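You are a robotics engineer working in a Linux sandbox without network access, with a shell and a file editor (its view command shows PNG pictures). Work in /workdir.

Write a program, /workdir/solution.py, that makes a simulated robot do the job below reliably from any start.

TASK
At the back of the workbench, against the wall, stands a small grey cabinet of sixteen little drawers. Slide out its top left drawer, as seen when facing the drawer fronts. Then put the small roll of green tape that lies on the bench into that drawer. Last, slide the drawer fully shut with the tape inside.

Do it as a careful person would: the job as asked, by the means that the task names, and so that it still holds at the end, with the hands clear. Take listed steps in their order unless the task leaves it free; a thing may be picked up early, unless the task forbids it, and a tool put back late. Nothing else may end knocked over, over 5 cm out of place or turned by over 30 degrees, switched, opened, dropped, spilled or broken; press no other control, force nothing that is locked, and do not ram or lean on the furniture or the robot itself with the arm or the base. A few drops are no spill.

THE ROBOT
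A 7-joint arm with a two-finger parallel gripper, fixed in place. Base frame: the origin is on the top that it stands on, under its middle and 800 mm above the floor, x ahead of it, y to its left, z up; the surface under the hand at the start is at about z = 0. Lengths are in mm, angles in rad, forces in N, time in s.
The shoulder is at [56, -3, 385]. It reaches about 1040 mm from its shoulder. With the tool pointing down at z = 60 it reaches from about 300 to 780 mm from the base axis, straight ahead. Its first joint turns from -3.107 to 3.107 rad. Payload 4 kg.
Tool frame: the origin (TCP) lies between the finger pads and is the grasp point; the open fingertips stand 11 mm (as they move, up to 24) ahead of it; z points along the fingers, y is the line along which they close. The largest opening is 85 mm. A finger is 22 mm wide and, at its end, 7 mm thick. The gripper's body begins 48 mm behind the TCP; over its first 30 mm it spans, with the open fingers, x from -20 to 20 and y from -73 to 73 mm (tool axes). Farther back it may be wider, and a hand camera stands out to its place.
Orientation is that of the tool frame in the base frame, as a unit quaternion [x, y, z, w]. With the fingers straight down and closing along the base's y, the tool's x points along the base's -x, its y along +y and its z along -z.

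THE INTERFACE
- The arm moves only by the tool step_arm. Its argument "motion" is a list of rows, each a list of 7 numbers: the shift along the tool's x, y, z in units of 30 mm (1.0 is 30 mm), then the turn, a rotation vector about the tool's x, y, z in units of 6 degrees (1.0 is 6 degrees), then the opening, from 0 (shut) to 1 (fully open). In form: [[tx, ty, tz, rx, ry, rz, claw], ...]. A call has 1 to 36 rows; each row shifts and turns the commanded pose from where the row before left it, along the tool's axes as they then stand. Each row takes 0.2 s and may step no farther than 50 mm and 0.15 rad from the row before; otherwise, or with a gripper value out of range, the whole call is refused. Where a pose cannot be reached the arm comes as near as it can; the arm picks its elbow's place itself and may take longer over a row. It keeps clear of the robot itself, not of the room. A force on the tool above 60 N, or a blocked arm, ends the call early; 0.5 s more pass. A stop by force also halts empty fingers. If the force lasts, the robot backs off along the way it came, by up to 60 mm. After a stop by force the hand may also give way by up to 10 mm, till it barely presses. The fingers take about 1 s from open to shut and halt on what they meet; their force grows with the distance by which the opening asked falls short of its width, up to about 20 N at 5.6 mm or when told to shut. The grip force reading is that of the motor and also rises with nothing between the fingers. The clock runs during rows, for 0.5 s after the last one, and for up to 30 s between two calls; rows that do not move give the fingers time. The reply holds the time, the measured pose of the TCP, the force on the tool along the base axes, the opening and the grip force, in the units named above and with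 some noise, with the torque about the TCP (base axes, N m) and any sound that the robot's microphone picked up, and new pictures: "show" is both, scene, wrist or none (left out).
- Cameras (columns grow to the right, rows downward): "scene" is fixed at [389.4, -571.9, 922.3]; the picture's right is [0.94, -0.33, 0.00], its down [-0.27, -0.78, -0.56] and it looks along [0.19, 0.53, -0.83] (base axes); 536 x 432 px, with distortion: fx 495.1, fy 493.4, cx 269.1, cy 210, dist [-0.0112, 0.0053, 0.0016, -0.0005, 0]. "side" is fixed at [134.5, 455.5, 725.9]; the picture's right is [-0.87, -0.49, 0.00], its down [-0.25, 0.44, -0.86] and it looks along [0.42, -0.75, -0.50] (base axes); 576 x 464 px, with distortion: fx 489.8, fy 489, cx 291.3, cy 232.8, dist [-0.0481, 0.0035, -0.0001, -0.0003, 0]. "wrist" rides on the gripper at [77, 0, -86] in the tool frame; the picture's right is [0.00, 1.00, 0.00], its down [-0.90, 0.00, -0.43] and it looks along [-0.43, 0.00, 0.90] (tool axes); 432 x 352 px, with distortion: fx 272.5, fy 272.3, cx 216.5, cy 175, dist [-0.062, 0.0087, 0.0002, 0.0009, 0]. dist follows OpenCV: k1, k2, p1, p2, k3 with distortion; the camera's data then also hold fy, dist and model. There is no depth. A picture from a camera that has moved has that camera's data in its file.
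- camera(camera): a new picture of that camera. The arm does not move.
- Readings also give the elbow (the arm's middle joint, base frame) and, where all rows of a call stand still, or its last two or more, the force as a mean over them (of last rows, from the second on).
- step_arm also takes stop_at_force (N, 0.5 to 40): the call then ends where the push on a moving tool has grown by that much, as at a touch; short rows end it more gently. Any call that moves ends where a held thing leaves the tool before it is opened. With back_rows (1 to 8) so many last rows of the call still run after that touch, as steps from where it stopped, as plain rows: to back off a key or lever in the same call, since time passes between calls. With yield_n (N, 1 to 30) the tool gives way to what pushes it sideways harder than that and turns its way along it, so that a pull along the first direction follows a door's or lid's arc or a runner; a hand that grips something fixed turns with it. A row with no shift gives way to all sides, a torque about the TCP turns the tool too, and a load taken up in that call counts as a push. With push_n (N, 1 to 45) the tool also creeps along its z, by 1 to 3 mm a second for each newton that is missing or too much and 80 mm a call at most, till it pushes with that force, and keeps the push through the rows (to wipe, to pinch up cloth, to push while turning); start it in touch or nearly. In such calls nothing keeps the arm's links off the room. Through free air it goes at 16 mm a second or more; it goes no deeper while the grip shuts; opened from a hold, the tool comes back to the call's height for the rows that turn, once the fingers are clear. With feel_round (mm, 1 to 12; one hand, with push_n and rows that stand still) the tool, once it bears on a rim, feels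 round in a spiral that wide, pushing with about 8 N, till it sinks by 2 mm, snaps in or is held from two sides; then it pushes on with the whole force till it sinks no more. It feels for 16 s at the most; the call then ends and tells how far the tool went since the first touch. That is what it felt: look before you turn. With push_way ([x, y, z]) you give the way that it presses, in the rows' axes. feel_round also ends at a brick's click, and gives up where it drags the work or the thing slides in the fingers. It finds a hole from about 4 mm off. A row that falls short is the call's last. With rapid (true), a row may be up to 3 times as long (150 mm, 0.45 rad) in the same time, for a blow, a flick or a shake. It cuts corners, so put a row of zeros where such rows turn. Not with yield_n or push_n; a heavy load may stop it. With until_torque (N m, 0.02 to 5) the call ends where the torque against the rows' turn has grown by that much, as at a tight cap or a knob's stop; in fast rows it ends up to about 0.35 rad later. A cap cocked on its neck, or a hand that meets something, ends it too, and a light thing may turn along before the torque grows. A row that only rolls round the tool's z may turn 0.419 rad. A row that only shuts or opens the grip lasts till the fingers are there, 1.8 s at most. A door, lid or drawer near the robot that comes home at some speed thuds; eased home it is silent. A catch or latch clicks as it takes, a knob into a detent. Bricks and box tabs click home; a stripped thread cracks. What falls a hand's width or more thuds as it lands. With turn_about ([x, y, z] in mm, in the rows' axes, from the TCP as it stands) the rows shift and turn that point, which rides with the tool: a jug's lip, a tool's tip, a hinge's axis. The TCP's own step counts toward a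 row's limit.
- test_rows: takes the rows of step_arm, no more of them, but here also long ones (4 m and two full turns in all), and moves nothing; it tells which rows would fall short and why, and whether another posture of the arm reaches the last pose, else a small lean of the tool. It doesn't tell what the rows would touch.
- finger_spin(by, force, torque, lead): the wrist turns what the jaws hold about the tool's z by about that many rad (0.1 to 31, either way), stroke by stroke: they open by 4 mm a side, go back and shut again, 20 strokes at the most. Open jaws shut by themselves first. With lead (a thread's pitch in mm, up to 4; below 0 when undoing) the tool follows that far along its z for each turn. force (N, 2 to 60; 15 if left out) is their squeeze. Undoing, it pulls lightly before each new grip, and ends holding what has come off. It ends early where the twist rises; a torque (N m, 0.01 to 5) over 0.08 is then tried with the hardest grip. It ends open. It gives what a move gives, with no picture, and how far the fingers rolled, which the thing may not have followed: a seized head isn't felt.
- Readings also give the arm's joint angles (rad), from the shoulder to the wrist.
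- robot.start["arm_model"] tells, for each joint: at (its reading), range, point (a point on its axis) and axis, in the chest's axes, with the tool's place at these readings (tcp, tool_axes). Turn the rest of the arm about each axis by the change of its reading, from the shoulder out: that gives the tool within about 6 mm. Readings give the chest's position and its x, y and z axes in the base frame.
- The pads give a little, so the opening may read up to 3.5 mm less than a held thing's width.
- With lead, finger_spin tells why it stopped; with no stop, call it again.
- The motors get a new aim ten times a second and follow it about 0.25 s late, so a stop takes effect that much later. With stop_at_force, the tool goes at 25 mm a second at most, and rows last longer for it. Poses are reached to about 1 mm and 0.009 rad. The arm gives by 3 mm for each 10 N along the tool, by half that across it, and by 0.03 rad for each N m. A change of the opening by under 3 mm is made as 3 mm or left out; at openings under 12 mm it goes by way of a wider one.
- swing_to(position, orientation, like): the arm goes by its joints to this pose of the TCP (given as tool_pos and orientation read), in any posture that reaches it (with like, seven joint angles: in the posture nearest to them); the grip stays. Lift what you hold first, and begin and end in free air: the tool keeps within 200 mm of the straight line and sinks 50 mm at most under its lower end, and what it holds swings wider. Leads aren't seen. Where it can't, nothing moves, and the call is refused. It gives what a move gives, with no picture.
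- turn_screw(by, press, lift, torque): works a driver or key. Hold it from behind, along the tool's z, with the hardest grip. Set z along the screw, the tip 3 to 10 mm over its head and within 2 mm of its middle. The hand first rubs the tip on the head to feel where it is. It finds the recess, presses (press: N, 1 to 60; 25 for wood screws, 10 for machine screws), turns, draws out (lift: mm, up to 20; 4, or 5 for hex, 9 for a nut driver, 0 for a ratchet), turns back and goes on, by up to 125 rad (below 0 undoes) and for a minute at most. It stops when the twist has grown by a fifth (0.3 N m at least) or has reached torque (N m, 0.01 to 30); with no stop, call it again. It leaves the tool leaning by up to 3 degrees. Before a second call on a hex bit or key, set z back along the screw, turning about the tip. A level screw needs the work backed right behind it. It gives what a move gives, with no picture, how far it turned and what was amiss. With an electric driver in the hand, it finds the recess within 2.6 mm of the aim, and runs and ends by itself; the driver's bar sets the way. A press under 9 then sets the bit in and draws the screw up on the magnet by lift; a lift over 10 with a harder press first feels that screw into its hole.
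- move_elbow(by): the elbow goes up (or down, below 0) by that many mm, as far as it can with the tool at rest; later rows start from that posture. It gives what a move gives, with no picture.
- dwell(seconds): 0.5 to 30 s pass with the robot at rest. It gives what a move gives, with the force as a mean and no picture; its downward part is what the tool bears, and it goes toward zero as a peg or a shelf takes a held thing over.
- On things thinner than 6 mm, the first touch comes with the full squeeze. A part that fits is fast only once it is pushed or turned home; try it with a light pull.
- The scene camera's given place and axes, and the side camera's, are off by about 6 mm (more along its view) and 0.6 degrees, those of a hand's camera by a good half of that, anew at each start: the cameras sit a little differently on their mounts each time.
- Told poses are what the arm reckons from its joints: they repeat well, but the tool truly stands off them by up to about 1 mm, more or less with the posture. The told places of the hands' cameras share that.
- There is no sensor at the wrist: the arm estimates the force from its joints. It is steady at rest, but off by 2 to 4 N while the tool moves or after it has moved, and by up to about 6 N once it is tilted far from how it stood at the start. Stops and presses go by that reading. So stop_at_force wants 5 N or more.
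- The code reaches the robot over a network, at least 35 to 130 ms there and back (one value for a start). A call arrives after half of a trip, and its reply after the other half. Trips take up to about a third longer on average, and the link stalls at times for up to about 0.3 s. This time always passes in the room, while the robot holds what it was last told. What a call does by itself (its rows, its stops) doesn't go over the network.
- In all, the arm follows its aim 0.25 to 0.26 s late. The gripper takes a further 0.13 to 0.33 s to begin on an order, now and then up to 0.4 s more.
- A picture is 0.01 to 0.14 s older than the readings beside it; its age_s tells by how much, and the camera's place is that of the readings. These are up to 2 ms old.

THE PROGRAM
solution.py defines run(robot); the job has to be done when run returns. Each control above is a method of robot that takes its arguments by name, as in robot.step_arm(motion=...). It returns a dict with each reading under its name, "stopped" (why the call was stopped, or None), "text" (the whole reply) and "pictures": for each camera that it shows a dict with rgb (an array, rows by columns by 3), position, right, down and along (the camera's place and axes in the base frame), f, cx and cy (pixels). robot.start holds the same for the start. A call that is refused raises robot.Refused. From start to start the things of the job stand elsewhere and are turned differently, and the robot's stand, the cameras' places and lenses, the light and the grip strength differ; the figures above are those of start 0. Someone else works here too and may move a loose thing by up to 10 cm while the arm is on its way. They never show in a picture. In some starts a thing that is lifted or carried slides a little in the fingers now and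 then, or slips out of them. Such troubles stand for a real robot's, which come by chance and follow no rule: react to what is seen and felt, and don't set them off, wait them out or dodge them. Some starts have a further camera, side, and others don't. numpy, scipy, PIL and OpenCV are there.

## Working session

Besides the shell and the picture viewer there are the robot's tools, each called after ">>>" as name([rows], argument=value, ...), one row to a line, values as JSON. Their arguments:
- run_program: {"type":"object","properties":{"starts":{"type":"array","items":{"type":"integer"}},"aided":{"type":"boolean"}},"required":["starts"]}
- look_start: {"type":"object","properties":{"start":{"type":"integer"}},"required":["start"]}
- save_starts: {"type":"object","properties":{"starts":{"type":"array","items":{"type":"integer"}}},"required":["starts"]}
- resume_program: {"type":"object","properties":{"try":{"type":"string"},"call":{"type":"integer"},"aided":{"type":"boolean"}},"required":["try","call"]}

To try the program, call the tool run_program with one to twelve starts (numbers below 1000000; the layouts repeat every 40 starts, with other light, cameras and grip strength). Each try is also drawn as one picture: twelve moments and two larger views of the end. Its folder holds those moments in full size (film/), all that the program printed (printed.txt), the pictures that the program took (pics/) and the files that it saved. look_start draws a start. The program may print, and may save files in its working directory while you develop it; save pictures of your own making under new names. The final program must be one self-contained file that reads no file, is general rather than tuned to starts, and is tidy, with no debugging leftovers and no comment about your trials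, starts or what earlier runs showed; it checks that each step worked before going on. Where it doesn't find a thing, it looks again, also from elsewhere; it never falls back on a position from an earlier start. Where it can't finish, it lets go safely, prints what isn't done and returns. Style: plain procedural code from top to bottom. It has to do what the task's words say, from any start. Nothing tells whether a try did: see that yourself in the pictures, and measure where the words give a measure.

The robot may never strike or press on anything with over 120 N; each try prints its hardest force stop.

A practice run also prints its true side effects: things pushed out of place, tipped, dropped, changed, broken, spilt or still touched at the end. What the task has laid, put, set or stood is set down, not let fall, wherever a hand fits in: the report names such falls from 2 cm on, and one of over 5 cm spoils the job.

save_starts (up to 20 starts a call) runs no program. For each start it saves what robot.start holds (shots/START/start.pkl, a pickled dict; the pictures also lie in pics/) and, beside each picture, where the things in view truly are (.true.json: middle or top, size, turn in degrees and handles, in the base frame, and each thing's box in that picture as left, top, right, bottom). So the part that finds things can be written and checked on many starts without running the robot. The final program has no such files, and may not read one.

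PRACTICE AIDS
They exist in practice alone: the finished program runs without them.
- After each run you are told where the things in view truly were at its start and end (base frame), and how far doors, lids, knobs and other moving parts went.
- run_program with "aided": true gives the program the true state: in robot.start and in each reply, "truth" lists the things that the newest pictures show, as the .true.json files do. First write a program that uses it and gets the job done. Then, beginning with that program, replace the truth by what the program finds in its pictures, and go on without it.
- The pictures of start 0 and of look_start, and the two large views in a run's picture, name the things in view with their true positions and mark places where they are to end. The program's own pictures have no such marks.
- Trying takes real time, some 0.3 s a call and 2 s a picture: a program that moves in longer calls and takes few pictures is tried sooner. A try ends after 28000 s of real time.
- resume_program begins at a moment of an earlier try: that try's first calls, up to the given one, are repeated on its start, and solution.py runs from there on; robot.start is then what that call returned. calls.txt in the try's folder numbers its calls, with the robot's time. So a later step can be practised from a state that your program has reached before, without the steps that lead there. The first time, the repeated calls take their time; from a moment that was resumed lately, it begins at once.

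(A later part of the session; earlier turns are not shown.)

View /tmp/a.png

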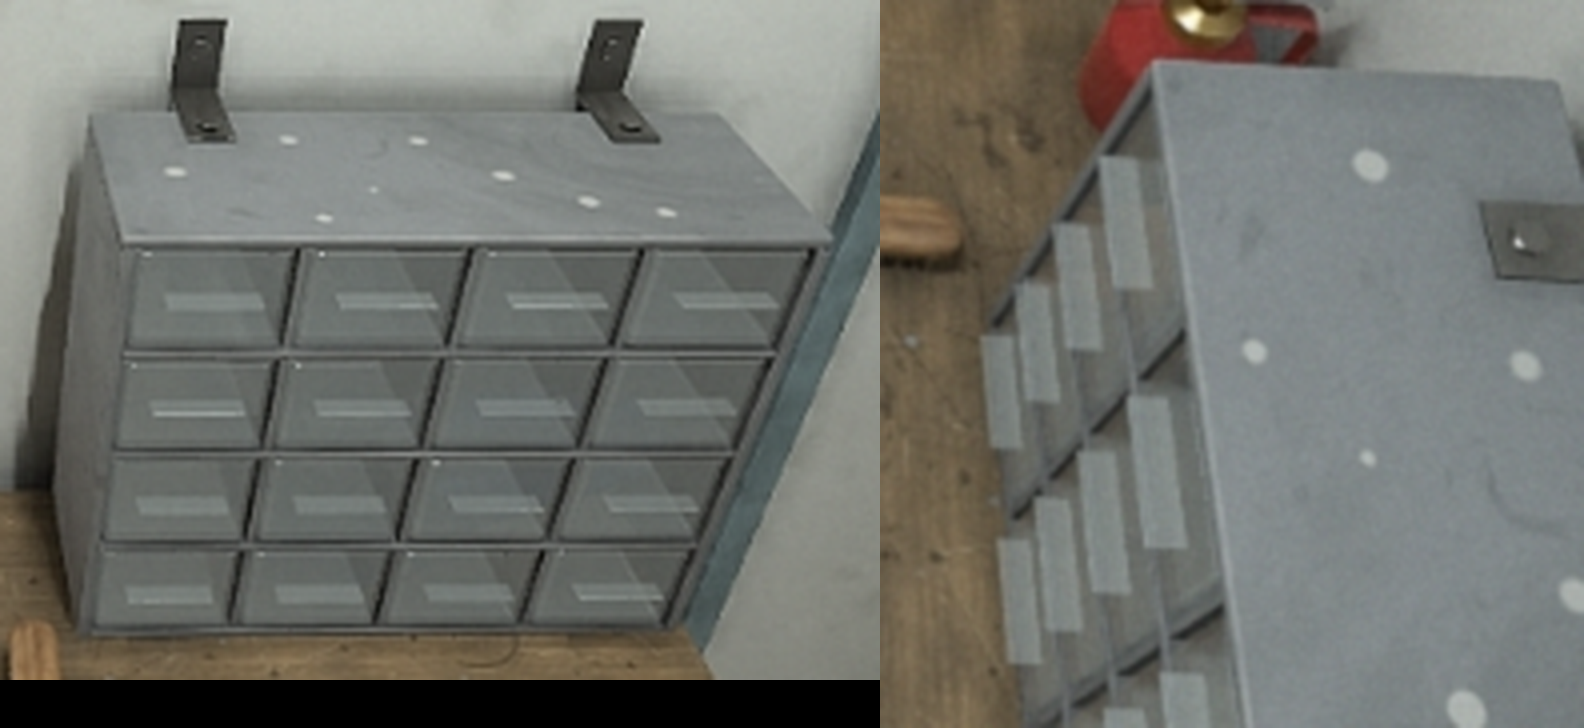

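View /tmp/m_wrist0.png

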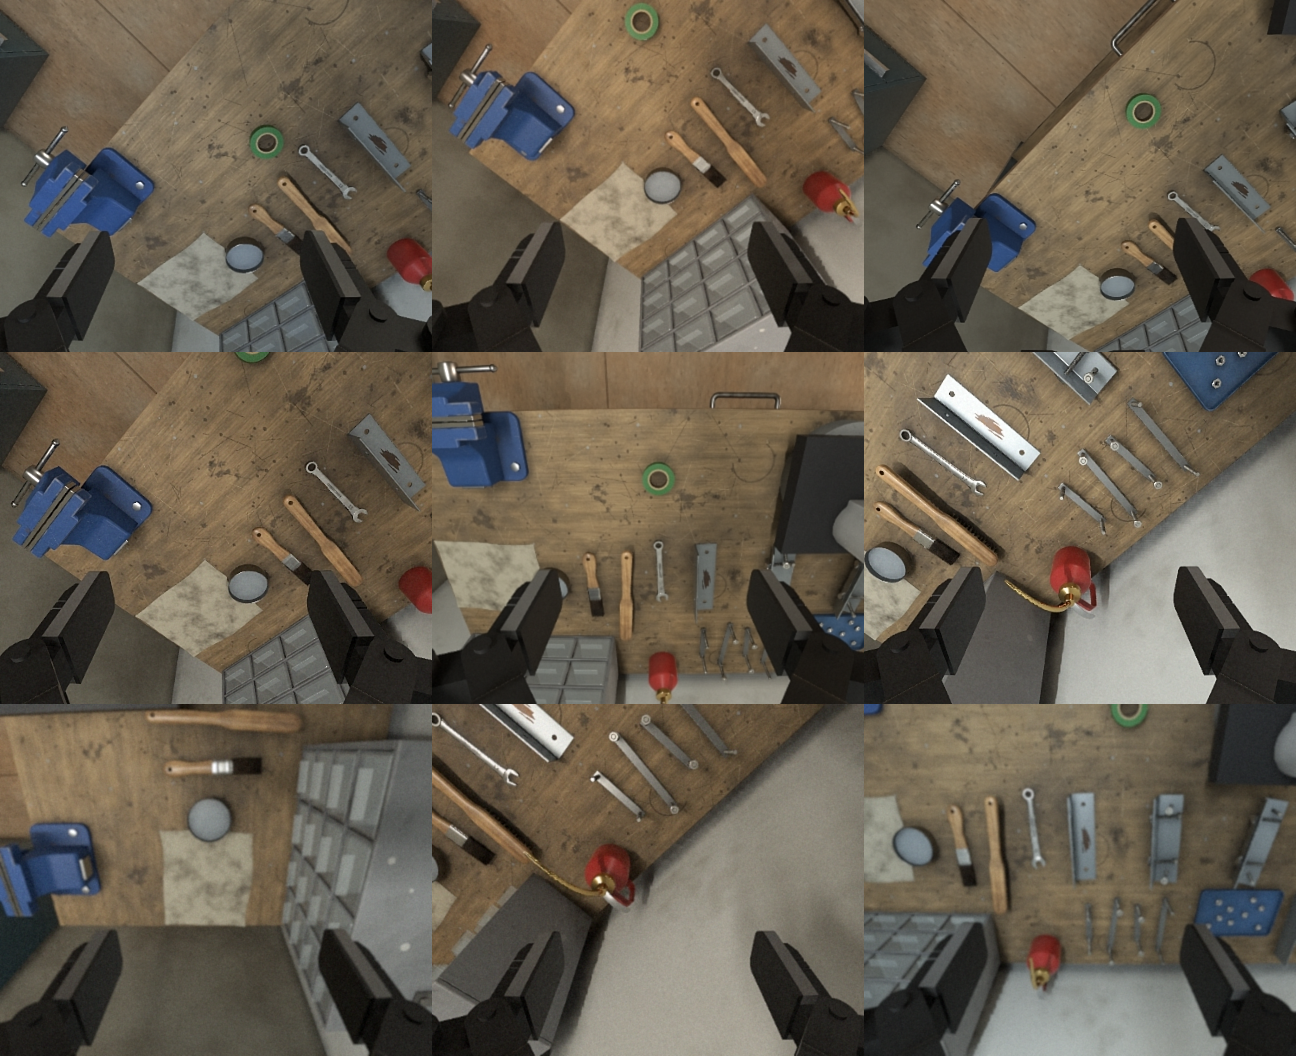

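```bash
mkdir -p /workdir/dev && cd /workdir && cat > dev/base.py <<'E'
import numpy as np
from scipy.spatial.transform import Rotation as Rot
UP=np.array([0,0,1.0])
def pose(r):
    return np.array(r['tool_pos'],float), Rot.from_quat(r['orientation']).as_matrix()
def rows_to(p0,R0,p1,R1,gap,step=40.,turn=0.14):
    rv=Rot.from_matrix(R0.T@R1).as_rotvec()
    n=int(max(1,np.ceil(np.linalg.norm(p1-p0)/step),np.ceil(np.linalg.norm(rv)/turn)))
    rows=[]
    for i in range(n):
        R=R0@Rot.from_rotvec(rv*i/n).as_matrix()
        rows.append([float(x) for x in [*(R.T@(p1-p0)/n/30),*(rv/n/np.radians(6)),gap/85]])
    return rows
def show(tag,r):
    print(tag,'t',r['clock'],'p',r['tool_pos'],'F',r['force'],'gap',r['finger_gap'],r['finger_force'],'q',r['joint angles'],'stop',r['stopped'])
def move(robot,r,p,R,gap,step=40.,**kw):
    rows=rows_to(*pose(r),p,R,gap,step)
    while rows:
        r=robot.step_arm(motion=rows[:36],**kw); rows=rows[36:]
        if r['stopped']: break
    p2,R2=pose(r)
    show('move err %s %.3f'%(np.round(p2-p,1),Rot.from_matrix(R.T@R2).magnitude()),r)
    return r
def frame(z,x):
    z=z/np.linalg.norm(z); x=x-z*(x@z); x/=np.linalg.norm(x)
    return np.column_stack([x,np.cross(z,x),z])
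def truth(r,name):
    t=r['truth']
    if isinstance(t,dict): t=t['things']
    return [x for x in t if x['name']==name][0]
E
cat dev/base.py > solution.py; cat >> solution.py <<'E'
def run(robot):
    r=robot.start
    print(r['truth'])
    dr=truth(r,'top left small parts cabinet drawer'); tp=truth(r,'insulating tape')
    H=np.array(dr['handles'][0]); d=-np.array(dr['axis']); d/=np.linalg.norm(d); u=np.cross(d,UP)
    def tool(pitch,yaw=0,cam=-1):
        a=np.radians(pitch); b=np.radians(yaw); h=d*np.cos(b)+u*np.sin(b)
        return frame(h*np.cos(a)-UP*np.sin(a),cam*(h*np.sin(a)+UP*np.cos(a)))
    T=np.array(tp['centre'])
    r=move(robot,r,T+[0,0,100],tool(90),85,show='both'); print(r['text']); print(r.keys())
    r=move(robot,r,T+[0,0,45],tool(90),85,show='wrist')
    r=move(robot,r,T+[0,0,45],tool(90),30)
    r=robot.step_arm(motion=[[0,0,0,0,0,0,30/85]]*2,show='both')
    r=move(robot,r,T+[0,0,300],tool(90),85)
    r=move(robot,r,H-d*200+UP*60+u*60,tool(55),85,show='both')
    r=move(robot,r,H-d*100+UP*40,tool(50),85,show='wrist')
    r=move(robot,r,H-d*40+UP*10,tool(40),85,show='wrist')
    r=move(robot,r,H-d*40+UP*90,tool(80),85,show='wrist')
    r=move(robot,r,H-d*40+UP*90-u*30,tool(80,80),85,show='wrist')
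    r=move(robot,r,H-d*90+UP*30-u*60,tool(55,60),85,show='both')
    r=robot.camera(camera='side'); print(r['text'],r.keys())
    print(robot.test_rows(motion=[[0,0,30,0,0,0,1]]))
    print(robot.test_rows(motion=[[0,0,1,0,0,0,1]]))
E
```

```text
(no output)
```

>>> run_program(starts=[0], aided=true)

```text
start 0: the program ran to its end; ended at 20 s after 14 calls; force stops 0; side effects: none; picture: runs/002_start0/film.png
truly, at the start (base frame, mm): top left small parts cabinet drawer middle [770.0, -43.0, 248.0], slid to 0.0 (shut 0.0, open 125.0); insulating tape middle [378.0, -253.0, 10.0], turned 126.0 degrees
truly, at the end (base frame, mm): top left small parts cabinet drawer middle [770.0, -43.0, 248.0], slid to 0.0 (shut 0.0, open 125.0); insulating tape middle [378.0, -253.0, 10.0], turned 126.0 degrees; second left small parts cabinet drawer middle [770.0, -43.0, 175.0], slid to 0.0 (shut 0.0, open 125.0); top second small parts cabinet drawer middle [838.0, -111.0, 248.0], slid to 0.0 (shut 0.0, open 125.0); second second small parts cabinet drawer middle [838.0, -111.0, 175.0], slid to 0.0 (shut 0.0, open 125.0); third left small parts cabinet drawer middle [770.0, -43.0, 102.0], slid to 0.0 (shut 0.0, open 125.0); wire brush middle [544.0, -134.0, 20.0], turned 42.0 degrees; paint brush middle [587.0, -205.0, 8.0], turned 47.0 degrees; third second small parts cabinet drawer middle [838.0, -111.0, 102.0], slid to 0.0 (shut 0.0, open 125.0); top third small parts cabinet drawer middle [907.0, -180.0, 248.0], slid to 0.0 (shut 0.0, open 125.0); bottom left small parts cabinet drawer middle [770.0, -43.0, 29.0], slid to 0.0 (shut 0.0, open 125.0); second third small parts cabinet drawer middle [907.0, -180.0, 175.0], slid to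 0.0 (shut 0.0, open 125.0); tin of touch-up primer middle [651.0, -283.0, 14.0], turned 45.0 degrees; 13 mm spanner middle [445.0, -120.0, 4.0], turned 49.0 degrees; empty oil can middle [636.0, 85.0, 93.0], turned 45.0 degrees; bottom second small parts cabinet drawer middle [838.0, -111.0, 29.0], slid to 0.0 (shut 0.0, open 125.0)
truly, parts that move: top left small parts cabinet drawer slides from 0 (shut) to 125 (open) mm: 0 at the start, 0 to 0 on the way, 0 at the end; right bench drawer slides from 0 (shut) to 330 (open) mm: 0 at the start, 0 to 0 on the way, 0 at the end; vice jaw slides from 0 (shut) to 80 (open) mm: -0 at the start, -0 to -0 on the way, -0 at the end; top second small parts cabinet drawer slides from 0 (shut) to 125 (open) mm: 0 at the start, 0 to 0 on the way, 0 at the end; second second small parts cabinet drawer slides from 0 (shut) to 125 (open) mm: 0 at the start, 0 to 0 on the way, 0 at the end; top third small parts cabinet drawer slides from 0 (shut) to 125 (open) mm: 0 at the start, 0 to 0 on the way, 0 at the end; second left small parts cabinet drawer slides from 0 (shut) to 125 (open) mm: 0 at the start, 0 to 0 on the way, 0 at the end; second third small parts cabinet drawer slides from 0 (shut) to 125 (open) mm: 0 at the start, 0 to 0 on the way, 0 at the end
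abinet drawer', 'centre': [838.0, -111.0, 248.0], 'handles': [[780.0, -170.0, 263.0]], 'moves': 'slides', 'axis': [-0.71, -0.71, 0.0], 'now': 0.0, 'shut_open': [0.0, 125.0]}, {'name': 'second second small parts cabinet drawer', 'centre': [838.0, -111.0, 175.0], 'handles': [[780.0, -170.0, 190.0]], 'moves': 'slides', 'axis': [-0.71, -0.71, 0.0], 'now': 0.0, 'shut_open': [0.0, 125.0]}, {'name': 'third left small parts cabinet drawer', 'centre': [770.0, -43.0, 102.0], 'handles': [[711.0, -101.0, 117.0]], 'moves': 'slides', 'axis': [-0.71, -0.71, 0.0], 'now': 0.0, 'shut_open': [0.0, 125.0]}, {'name': 'wire brush', 'centre': [544.0, -134.0, 20.0], 'size': [266.0, 30.0, 40.0], 'yaw': 42.0, 'tilt': 0, 'foot_top_z': [0.0, 40.0], 'handles': [[488.0, -185.0, 33.0]]}, {'name': 'paint brush', 'centre': [587.0, -205.0, 8.0], 'size': [185.0, 31.0, 15.0], 'yaw': 47.0, 'tilt': 0, 'foot_top_z': [0.0, 15.0], 'handles': [[550.0, -245.0, 7.0]]}, {'name': 'third second small parts cabinet drawer', 'centre': [838.0, -111.0, 102.0], 'handles': [[780.0, -170.0, 117.0]], 'moves': 'slides', 'axis': [-0.71, -0.71, 0.0], 'now': 0.0, 'shut_open': [0.0, 125.0]}, {'name': 'top third small parts cabinet drawer', 'centre': [907.0, -180.0, 248.0], 'handles': [[848.0, -239.0, 263.0]], 'moves': 'slides', 'axis': [-0.71, -0.71, 0.0], 'now': 0.0, 'shut_open': [0.0, 125.0]}, {'name': 'bottom left small parts cabinet drawer', 'centre': [770.0, -43.0, 29.0], 'handles': [[711.0, -101.0, 44.0]], 'moves': 'slides', 'axis': [-0.71, -0.71, 0.0], 'now': 0.0, 'shut_open': [0.0, 125.0]}, {'name': 'second third small parts cabinet drawer', 'centre': [907.0, -180.0, 175.0], 'handles': [[848.0, -239.0, 190.0]], 'moves': 'slides', 'axis': [-0.71, -0.71, 0.0], 'now': 0.0, 'shut_open': [0.0, 125.0]}, {'name': 'tin of touch-up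 primer', 'centre': [651.0, -283.0, 14.0], 'size': [88.0, 86.0, 28.0], 'yaw': 45.0, 'tilt': 0, 'foot_top_z': [0.0, 28.0]}, {'name': '13 mm spanner', 'centre': [445.0, -120.0, 4.0], 'size': [174.0, 30.0, 9.0], 'yaw': 49.0, 'tilt': 1, 'foot_top_z': [-2.0, 9.0], 'handles': [[446.0, -120.0, 4.0]]}, {'name': 'empty oil can', 'centre': [636.0, 85.0, 93.0], 'size': [186.0, 78.0, 186.0], 'yaw': 45.0, 'tilt': 0, 'foot_top_z': [0.0, 186.0], 'handles': [[701.0, 149.0, 60.0]]}, {'name': 'bottom second small parts cabinet drawer', 'centre': [838.0, -111.0, 29.0], 'handles': [[780.0, -170.0, 44.0]], 'moves': 'slides', 'axis': [-0.71, -0.71, 0.0], 'now': 0.0, 'shut_open': [0.0, 125.0]}], 'pictures': {}}
```

```bash
cd /workdir/runs/002_start0 && ls . pics film; cut -c1-330 printed.txt; cat calls.txt | cut -c1-200
```

```text
.:
calls.txt
film
film.png
pics
printed.txt
solution.py

film:
00_0s.png
01_2s.png
02_2s.png
03_6s.png
04_6s.png
05_10s.png
06_10s.png
07_17s.png
08_17s.png
09_19s.png
10_19s.png
11_20s.png

pics:
000_scene.json
000_scene.png
000_side.json
000_side.png
000_wrist.json
000_wrist.png
001_scene.json
001_scene.png
001_wrist.json
001_wrist.png
002_wrist.json
002_wrist.png
004_scene.json
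004_scene.png
004_wrist.json
004_wrist.png
006_scene.json
006_scene.png
006_wrist.json
006_wrist.png
007_wrist.json
007_wrist.png
008_wrist.json
008_wrist.png
009_wrist.json
009_wrist.png
010_wrist.json
010_wrist.png
012_scene.json
012_scene.png
012_wrist.json
012_wrist.png
013_side.json
013_side.png
[{'name': 'top left small parts cabinet drawer', 'centre': [770.0, -43.0, 248.0], 'handles': [[711.0, -101.0, 263.0]], 'moves': 'slides', 'axis': [-0.71, -0.71, 0.0], 'now': 0.0, 'shut_open': [0.0, 125.0]}, {'name': 'insulating tape', 'centre': [378.0, -253.0, 10.0], 'size': [62.0, 62.0, 19.0], 'yaw': 126.0, 'tilt': 0, 'foot_top
move err [ 0.2  0.9 -0.4] 0.004 t 2.4 p [378.2, -252.1, 109.6] F [2.2, -1.2, -0.1] gap 85.1 0.1 q [-0.737, 0.714, -0.089, 1.991, 0.131, 0.447, -1.805] stop None
clock: 2.4
tool_pos: [378.2, -252.1, 109.6]
orientation: [-0.383, 0.924, 0.002, -0.001]
force: [2.2, -1.2, -0.1]
torque: [0.27, 0.16, -0.13]
finger_gap: 85.1
finger_force: 0.1
joint angles: [-0.737, 0.714, -0.089, 1.991, 0.131, 0.447, -1.805]
elbow: [260.0, -189.0, 703.0]
joints allow a turn about the tool's z of: [2.443, -5.934]
chest position: [0.1, 0.0, 384.8]
chest axes: [[1.0, 0.0, 0.0], [0.0, 1.0, 0.0], [0.0, 0.0, 1.0]]
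dict_keys(['stopped', 'text', 'clock', 'tool_pos', 'orientation', 'force', 'torque', 'finger_gap', 'finger_force', 'joint angles', 'elbow', "joints allow a turn about the tool's z of", 'chest position', 'chest axes', 'truth', 'pictures'])
move err [-0.3 -0.3  0.7] 0.004 t 3.5 p [377.7, -253.3, 55.7] F [3.3, 0.5, 0.7] gap 85.1 0.1 q [-0.71, 0.841, -0.049, 2.002, 0.131, 0.298, -1.803] stop None
move err [ 0.4 -0.7  0. ] 0.004 t 4.9 p [378.4, -253.7, 55.0] F [0.9, -1.3, 0.8] gap 30.8 0.0 q [-0.721, 0.846, -0.058, 1.997, 0.129, 0.3, -1.796] stop None
move err [0.  0.5 0. ] 0.002 t 8.2 p [378.0, -252.5, 310.0] F [2.5, -0.5, -0.6] gap 85.1 0.0 q [-0.794, 0.34, -0.162, 1.778, 0.065, 1.028, -1.747] stop None
move err [-0.  -0.3 -0.7] 0.004 t 10.1 p [612.0, -285.1, 322.3] F [2.7, -0.7, -1.4] gap 85.1 0.0 q [-0.929, 0.813, -0.344, 1.126, -0.386, 1.201, -1.529] stop None
move err [0.6 0.3 0.4] 0.009 t 11.4 p [640.9, -171.4, 303.4] F [2.4, -2.2, -1.4] gap 85.1 0.1 q [-0.869, 0.75, -0.45, 1.419, -0.482, 0.901, -1.524] stop None
move err [-0.5 -0.6  1.4] 0.007 t 12.4 p [682.2, -129.9, 274.4] F [3.7, -0.1, -0.6] gap 85.1 0.0 q [-0.892, 0.895, -0.571, 1.445, -0.613, 0.766, -1.37] stop None
move err [-0.2  0.4 -1.3] 0.007 t 14.2 p [682.5, -128.9, 351.7] F [1.6, -0.2, 0.3] gap 84.7 0.1 q [-0.316, 0.778, -0.082, 0.888, -0.101, 1.389, -2.084] stop None
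move err [-0.3  0.8  0.2] 0.004 t 17.4 p [661.2, -107.3, 353.2] F [2.8, 0.8, -0.8] gap 85.1 0.0 q [0.4, 0.902, 1.314, 1.154, -0.878, 1.464, -3.061] stop None
move err [-0.3 -0.7  0.7] 0.003 t 19.2 p [604.6, -122.9, 293.7] F [0.8, 0.7, 1.4] gap 85.1 0.0 q [0.503, 0.55, 1.012, 2.0, -1.295, 0.489, -2.023] stop None
taken dict_keys(['stopped', 'text', 'taken', 'truth', 'pictures'])
{'stopped': None, 'text': 'would fall short: row 1 (row 1: joint 7 at its end (1 is at the shoulder); short by 372.0 mm and 0.0 rad; no clear posture reaches the last pose from here)', 'would fall short': 'row 1 (row 1: joint 7 at its end (1 is at the shoulder); short by 372.0 mm and 0.0 rad; no clear posture reaches the last po
{'stopped': None, 'text': 'every row is in reach', 'every row is in reach': '', 'truth': [{'name': 'top left small parts cabinet drawer', 'centre': [770.0, -43.0, 248.0], 'handles': [[711.0, -101.0, 263.0]], 'moves': 'slides', 'axis': [-0.71, -0.71, 0.0], 'now': 0.0, 'shut_open': [0.0, 125.0]}, {'name': 'insulating tape', 'centr
1 2.4 s step_arm
2 3.5 s step_arm
3 4.9 s step_arm
4 6.0 s step_arm
5 8.2 s step_arm
6 10.1 s step_arm
7 11.4 s step_arm
8 12.4 s step_arm
9 14.2 s step_arm
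10 17.4 s step_arm
11 19.2 s step_arm
12 19.4 s camera
13 19.5 s test_rows
14 19.7 s test_rows
```

View /workdir/runs/002_start0/film.png

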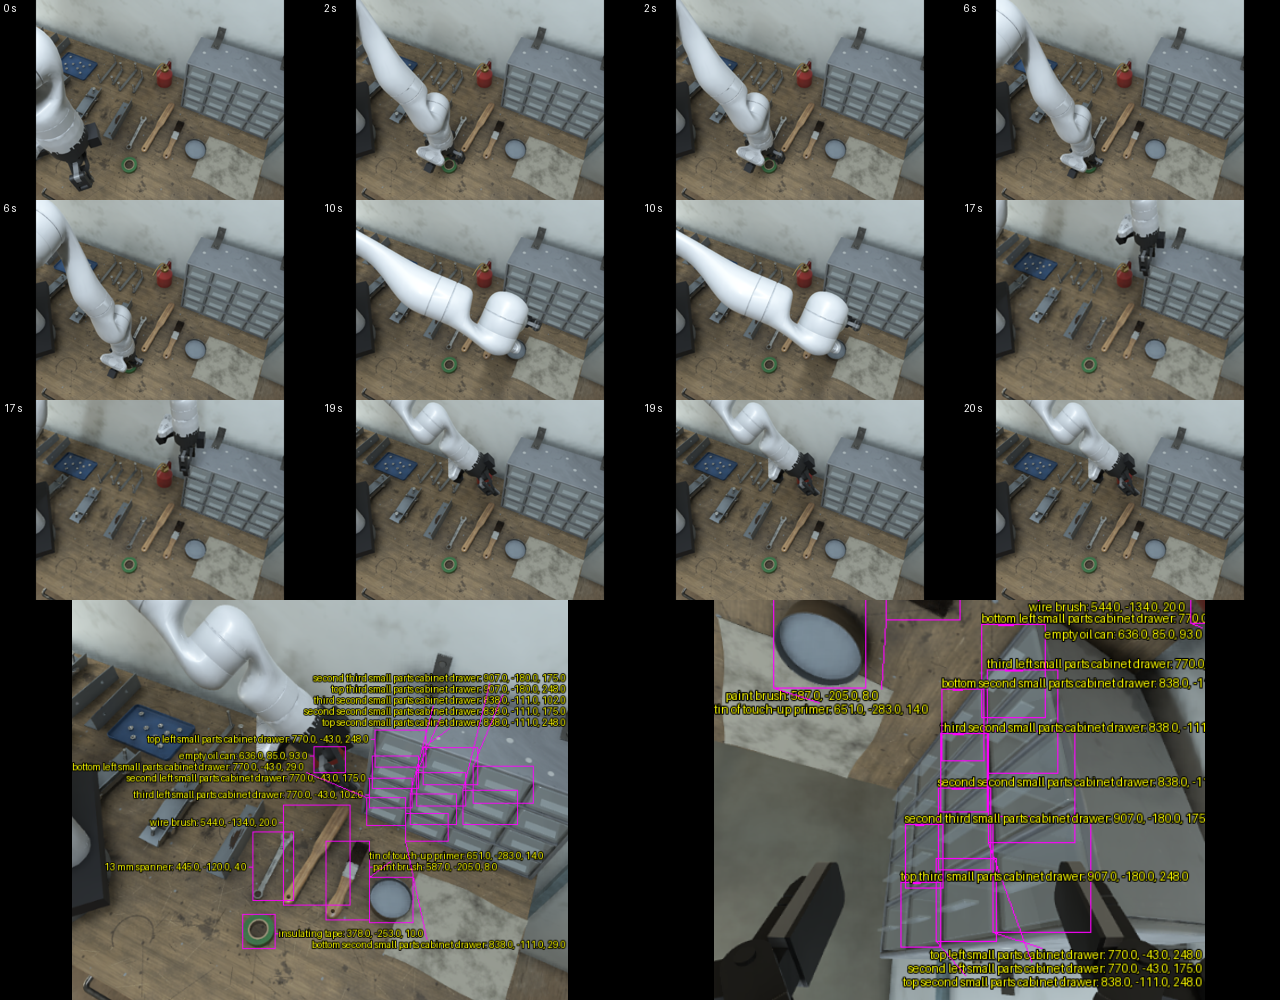

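```bash
cd /workdir && cat > dev/mont.py <<'E'
import sys
from PIL import Image
out=sys.argv[1]; cols=int(sys.argv[2]); sc=float(sys.argv[3]); fs=sys.argv[4:]
ims=[Image.open(f).convert('RGB') for f in fs]
ims=[im.resize((int(im.size[0]*sc),int(im.size[1]*sc)),Image.LANCZOS) for im in ims]
w,h=max(im.size[0] for im in ims),max(im.size[1] for im in ims)
M=Image.new('RGB',(w*cols,h*((len(ims)+cols-1)//cols)))
for j,im in enumerate(ims): M.paste(im,(j%cols*w,j//cols*h))
M.save(out)
E
cd runs/002_start0/pics; python3 /workdir/dev/mont.py /tmp/a.png 3 1.3 001_wrist.png 002_wrist.png 004_wrist.png 006_wrist.png 007_wrist.png 008_wrist.png 009_wrist.png 010_wrist.png 012_wrist.png
```

```text
(no output)
```

View /tmp/a.png

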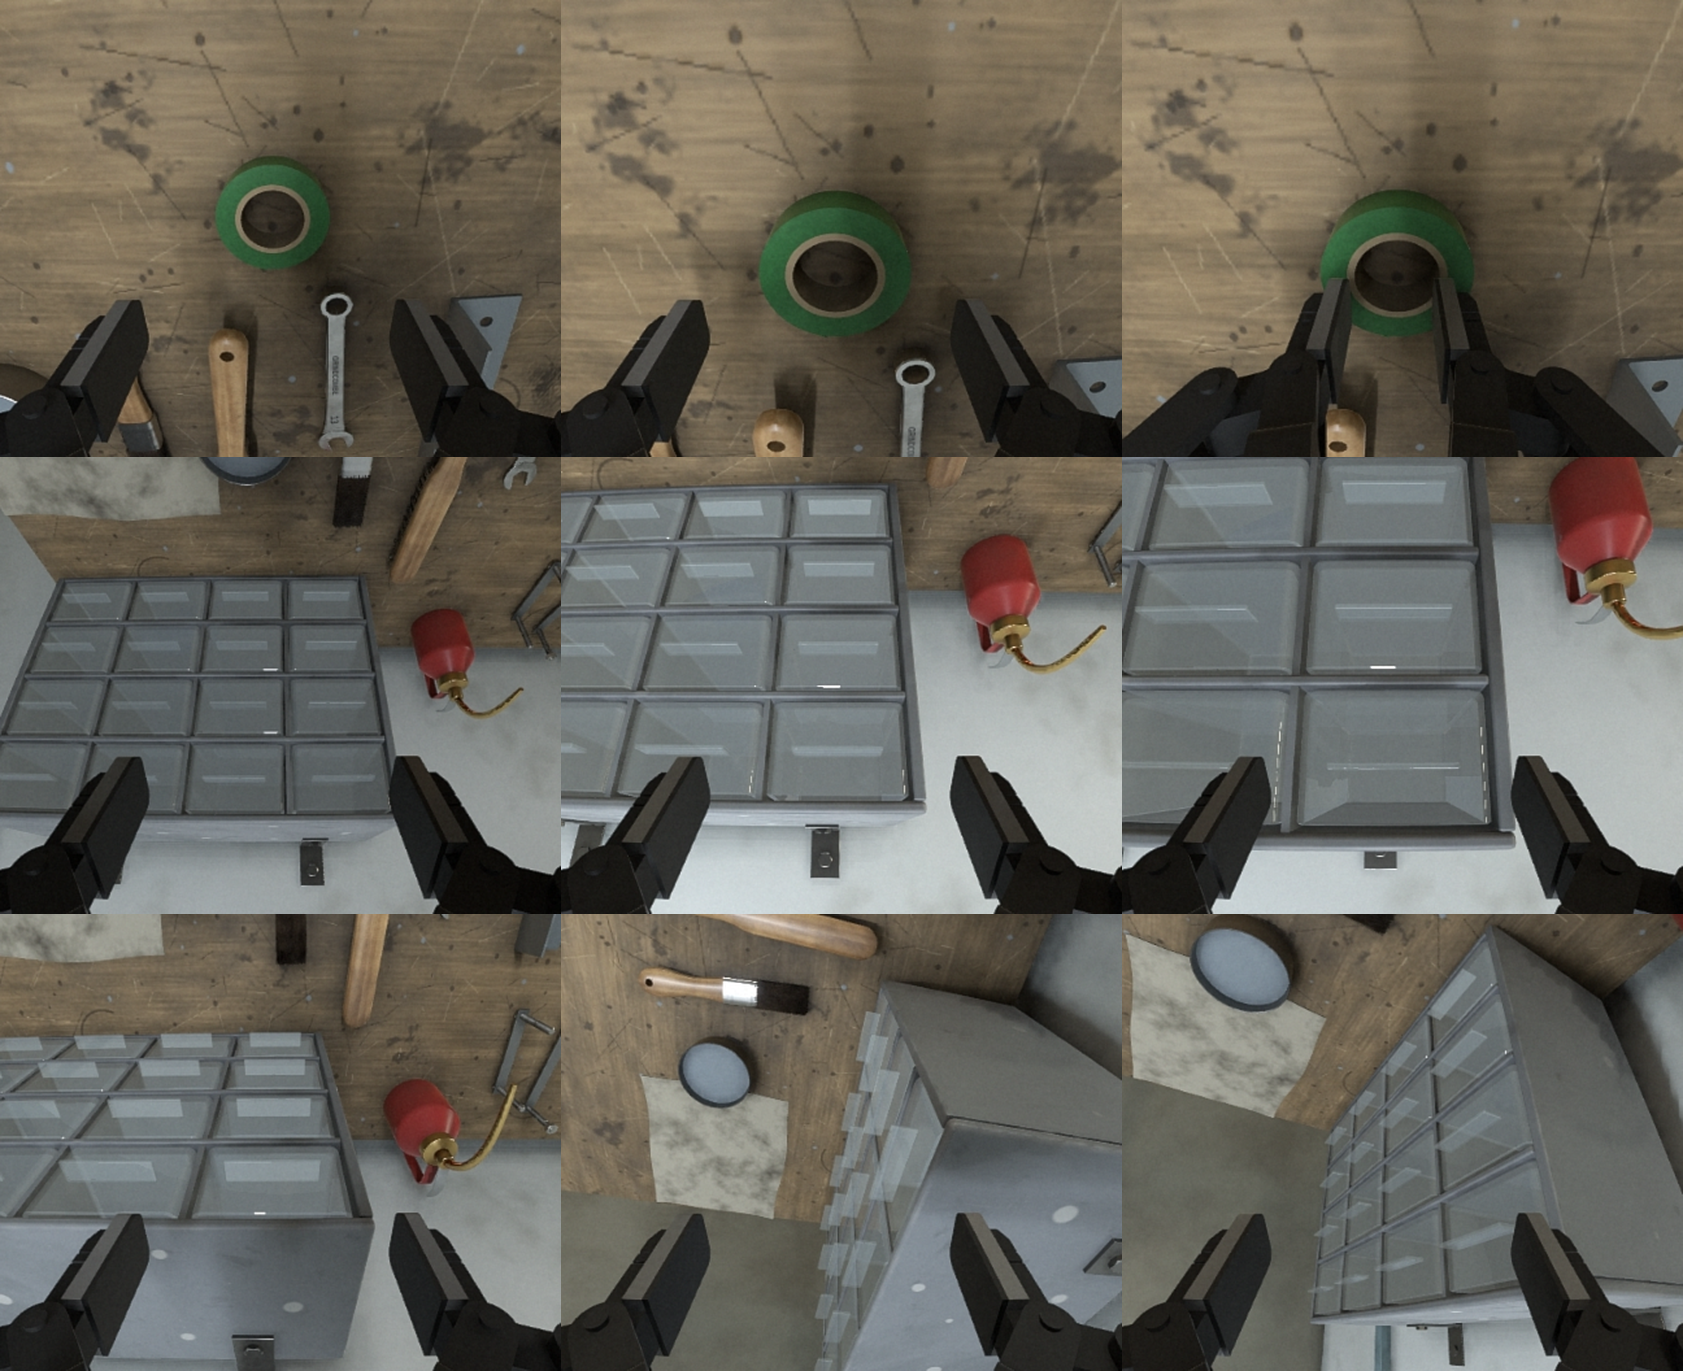

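```bash
cd /workdir && cat > dev/vis.py <<'E'
import numpy as np, json, cv2, pickle
from PIL import Image
UP=np.array([0,0,1.0])
def load(path):
    c=json.load(open(path+'.json')); c={k:(np.array(v,float) if isinstance(v,list) else v) for k,v in c.items()}
    c['rgb']=np.array(Image.open(path+'.png').convert('RGB')); return c
def project(c,P):
    q=np.asarray(P,float)-c['position']; z=q@c['along']; x=q@c['right']/z; y=q@c['down']/z
    k1,k2,p1,p2,k3=c['dist']; r=x*x+y*y; s=1+r*(k1+r*(k2+r*k3))
    return np.stack([c['f']*(x*s+2*p1*x*y+p2*(r+2*x*x))+c['cx'],c['fy']*(y*s+p1*(r+2*y*y)+2*p2*x*y)+c['cy']],-1)
def cab(i):
    t=json.load(open(f'/workdir/shots/{i%40}/pics/000_scene.true.json'))['things'][0]
    H=np.array(t['handles'][0]); d=-np.array(t['axis']); d/=np.linalg.norm(d); H[2]=0
    return H,np.cross(d,UP),d
def rect(c,O,a,b,ar,br,s):
    A,B=np.meshgrid(np.arange(ar[0],ar[1],1/s),np.arange(br[1],br[0],-1/s))
    px=project(c,O+A[...,None]*a+B[...,None]*b).astype(np.float32)
    return cv2.remap(c['rgb'],px[...,0],px[...,1],cv2.INTER_CUBIC)
def ticks(im,ar,br,s,st=10):
    im=im.copy()
    for a in range(int(np.ceil(ar[0]/st))*st,ar[1],st):
        x=int((a-ar[0])*s); cv2.line(im,(x,0),(x,6),(255,255,0))
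        if a%(2*st)==0: cv2.putText(im,str(a),(x-10,18),0,0.35,(255,255,0))
        for b in range(int(np.ceil(br[0]/st))*st,br[1],st):
            y=int((br[1]-b)*s)
            if y<im.shape[0] and x<im.shape[1]: im[y,x]=(255,0,0)
    for b in range(int(np.ceil(br[0]/st))*st,br[1],st):
        y=int((br[1]-b)*s); cv2.line(im,(0,y),(6,y),(255,255,0))
        if b%(2*st)==0: cv2.putText(im,str(b),(8,y+4),0,0.35,(255,255,0))
    return im
E
cat > /tmp/t.py <<'E'
import sys; sys.path.insert(0,'/workdir/dev')
from vis import *
O,u,d=cab(0)
def st(im): return np.clip((im.astype(float)-50)*2.2,0,255).astype(np.uint8)
row=[]
for n in ['007','008','009']:
    c=load(f'/workdir/runs/002_start0/pics/{n}_wrist')
    ar,br=(-70,70),(200,320)
    row.append(ticks(st(rect(c,O+d*10,u,UP,ar,br,4)),ar,br,4))
row2=[]
for n in ['009','010','012']:
    c=load(f'/workdir/runs/002_start0/pics/{n}_wrist')
    ar,br=(-70,70),(-50,70)
    row2.append(ticks(st(rect(c,O+UP*264,u,d,ar,br,4)),ar,br,4))
Image.fromarray(np.vstack([np.hstack(row),np.hstack(row2)])).save('/tmp/a.png')
E
python3 /tmp/t.py
```

```text
(no output)
```

View /tmp/a.png

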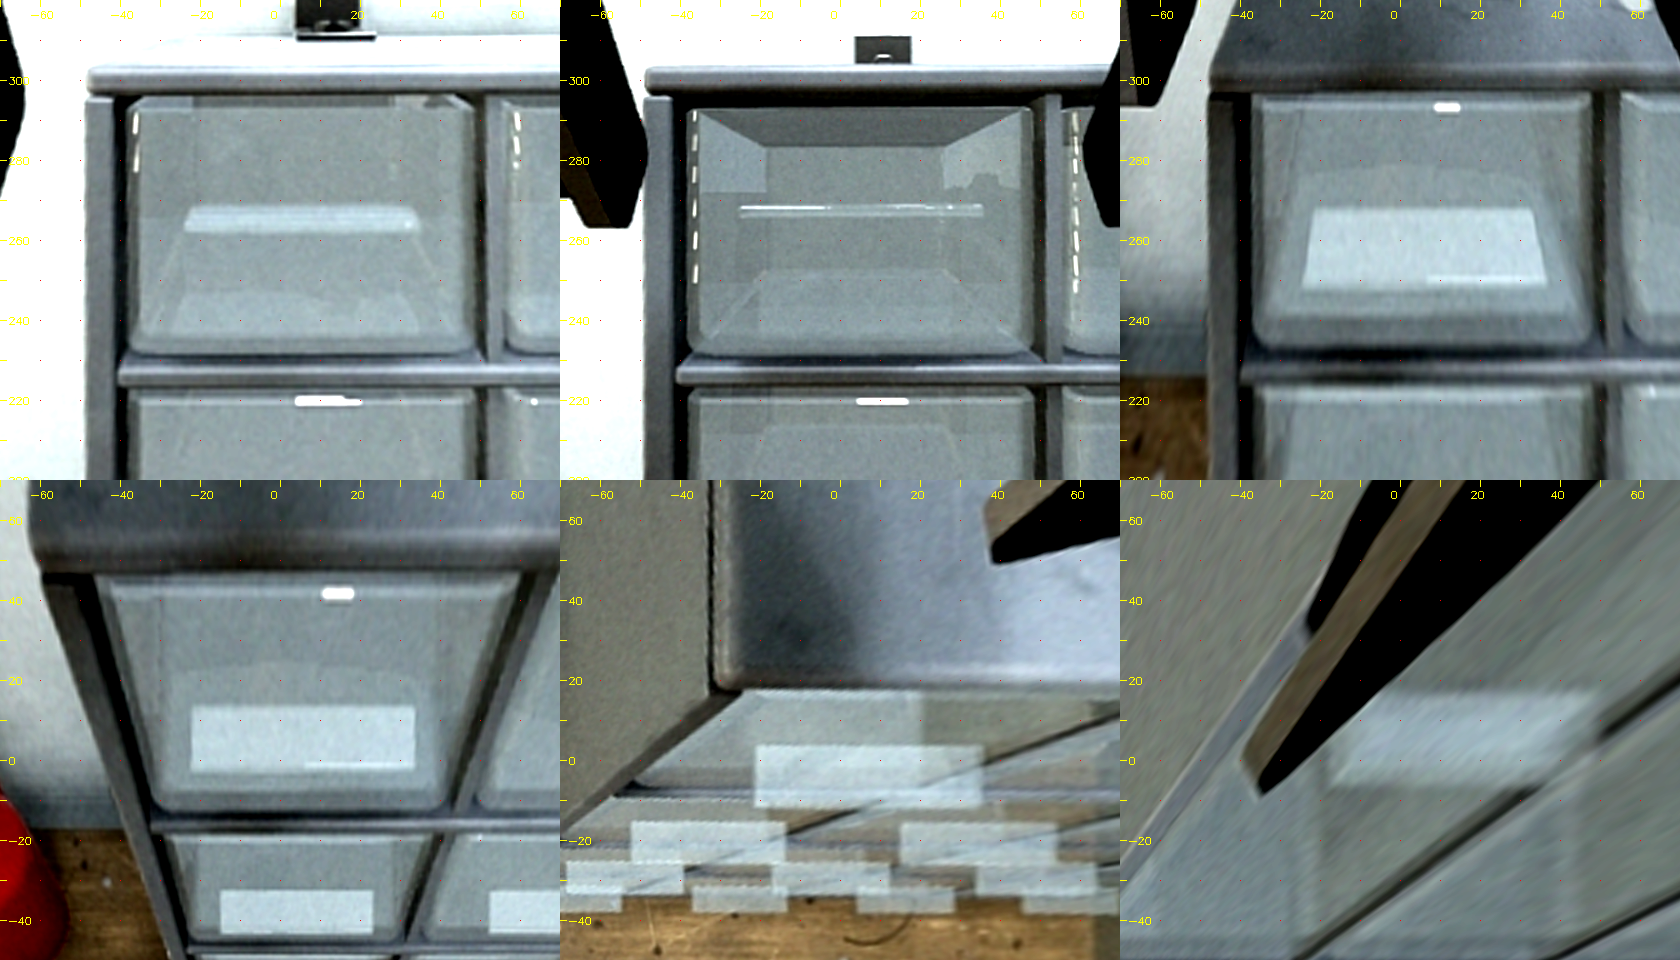

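```bash
cd /workdir && cat >> dev/base.py <<'E'
from scipy.optimize import least_squares
def forward(arm,q):
    R,t=np.eye(3),np.zeros(3)
    turns=Rot.from_rotvec(arm['axis']*(np.asarray(q)-arm['at'])[:,None]).as_matrix()
    for T,p in zip(turns,arm['point']):
        t=t+R@(p-T@p); R=R@T
    return R@arm['tcp']+t, R@arm['axes']
def make_arm(s):
    m=s['arm_model']; c=np.array(s['chest position']); A=np.array(s['chest axes'])
    return dict(at=np.array(m['at']),range=np.array(m['range']),point=np.array(m['point'])@A+c,axis=np.array(m['axis'])@A,tcp=np.array(m['tcp'])@A+c,axes=(np.array(m['tool_axes'])@A).T)
def posture(arm,p,R):
    w=p-310*R[:,2]-arm['point'][0]
    seed=np.array([np.clip(np.arctan2(w[1],w[0]),-3,3),0.5,0,1.5,0,1.1,0])
    wt=np.array([.1,.1,3,.1,.1,.1,.1])
    def res(q):
        a,B=forward(arm,q)
        return np.r_[a-p,300*Rot.from_matrix(R.T@B).as_rotvec(),wt*(q-seed)]
    lo,hi=arm['range'].T+[[.03],[-.03]]; lo[5]=0.05
    s=least_squares(res,seed,bounds=(lo,hi))
    return s.x,np.linalg.norm(s.fun[:6])
def travel(robot,arm,r,p,R):
    q,e=posture(arm,p,R); q0=np.array(r['joint angles'])
    print('plan',np.round(q,2),'%.2f'%e)
    n=int(np.ceil(max(abs(q-q0)[0]/1.0,1)))
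    for k in range(1,n+1):
        qq=q0+(q-q0)*k/n
        a,B=(p,R) if k==n else forward(arm,qq)
        r=robot.swing_to(position=a.tolist(),orientation=Rot.from_matrix(B).as_quat().tolist(),like=qq.tolist())
        show('swing err %s'%np.round(pose(r)[0]-a,1),r)
    return r
def grip(robot,gap,n=1,**kw):
    r=robot.step_arm(motion=[[0,0,0,0,0,0,gap/85]]*n,**kw); show('grip',r); return r
E
cat dev/base.py > solution.py; cat >> solution.py <<'E'
def run(robot):
    r=robot.start; arm=make_arm(r)
    dr=truth(r,'top left small parts cabinet drawer'); tp=truth(r,'insulating tape')
    H=np.array(dr['handles'][0]); d=-np.array(dr['axis']); d/=np.linalg.norm(d); u=np.cross(d,UP)
    T=np.array(tp['centre']); T[2]=0
    Rp=frame(d,u)
    r=travel(robot,arm,r,H-d*180+UP*100,Rp)
    r=move(robot,r,H-d*180,Rp,85,show='both'); robot.camera(camera='side')
    r=move(robot,r,H-d*60,Rp,85,show='wrist')
    r=grip(robot,20)
    r=move(robot,r,H-d*26,Rp,20,show='both'); robot.camera(camera='side')
    r=move(robot,r,H-d*10,Rp,20,step=1.5,stop_at_force=6); print(r['text'])
    for k in range(3): r=grip(robot,20,2)
    r=move(robot,r,pose(r)[0]-d*3,Rp,20)
    r=grip(robot,0,show='wrist'); r=grip(robot,0,3)
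    p=pose(r)[0]
    for s in (10,30,60,100,120):
        r=move(robot,r,p-d*s,Rp,0,step=5,stop_at_force=25); print(r['text'][-200:] if 'sound' in r['text'] else '', truth(r,dr['name'])['now'])
    r=move(robot,r,p-d*135,Rp,0,step=2,stop_at_force=8,show='both'); print(r['text'],truth(r,dr['name'])['now'])
    r=grip(robot,25)
    r=move(robot,r,H-d*190,Rp,25,show='both'); robot.camera(camera='side'); print(truth(r,dr['name']))
    rad=T-arm['point'][0]; rad[2]=0; rad/=np.linalg.norm(rad)
    Rt=frame(-UP,np.cross(UP,rad))
    r=travel(robot,arm,r,T+UP*200,Rt)
    r=move(robot,r,T+UP*100,Rt,85,show='both')
    T=np.array(truth(r,'insulating tape')['centre']); T[2]=0
    r=move(robot,r,T+rad*21.5+UP*55,Rt,36,show='wrist'); r=grip(robot,36,2)
    r=move(robot,r,T+rad*21.5+UP*29,Rt,36,step=4,stop_at_force=8,show='wrist')
    r=grip(robot,0,show='wrist'); print(truth(r,'insulating tape'))
    r=move(robot,r,T+rad*21.5+UP*120,Rt,0,step=20,show='both'); print(truth(r,'insulating tape'))
    off=Rt.T@(np.array(truth(r,'insulating tape')['centre'])-pose(r)[0]); print('off',off)
    Rd=frame(-UP,u)
    r=travel(robot,arm,r,H-d*230+UP*110,Rd)
    r=move(robot,r,H-d*57+UP*100,Rd,0,show='both'); print(truth(r,'insulating tape'))
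    r=move(robot,r,H-d*57+UP*60,Rd,0,show='both'); robot.camera(camera='side')
    r=move(robot,r,H-d*57-UP*8,Rd,0,step=3,stop_at_force=6,show='both'); robot.camera(camera='side'); print(truth(r,'insulating tape'))
    r=grip(robot,30,show='wrist'); print(truth(r,'insulating tape'),truth(r,dr['name'])['now'])
    r=move(robot,r,H-d*57+UP*100,Rd,30,step=10,show='both'); print(truth(r,'insulating tape'),truth(r,dr['name'])['now'])
    r=move(robot,r,H-d*200+UP*100,Rd,20)
    r=travel(robot,arm,r,H-d*190,Rp)
    r=move(robot,r,H-d*150,Rp,20,show='both')
    r=move(robot,r,H-d*26,Rp,20,step=5,stop_at_force=25);print(r['text'])
    r=move(robot,r,H-d*8,Rp,20,step=1.5,stop_at_force=10,show='both');print(r['text'])
    r=move(robot,r,H-d*120,Rp,20,step=20,show='both')
E
```

```text
(no output)
```

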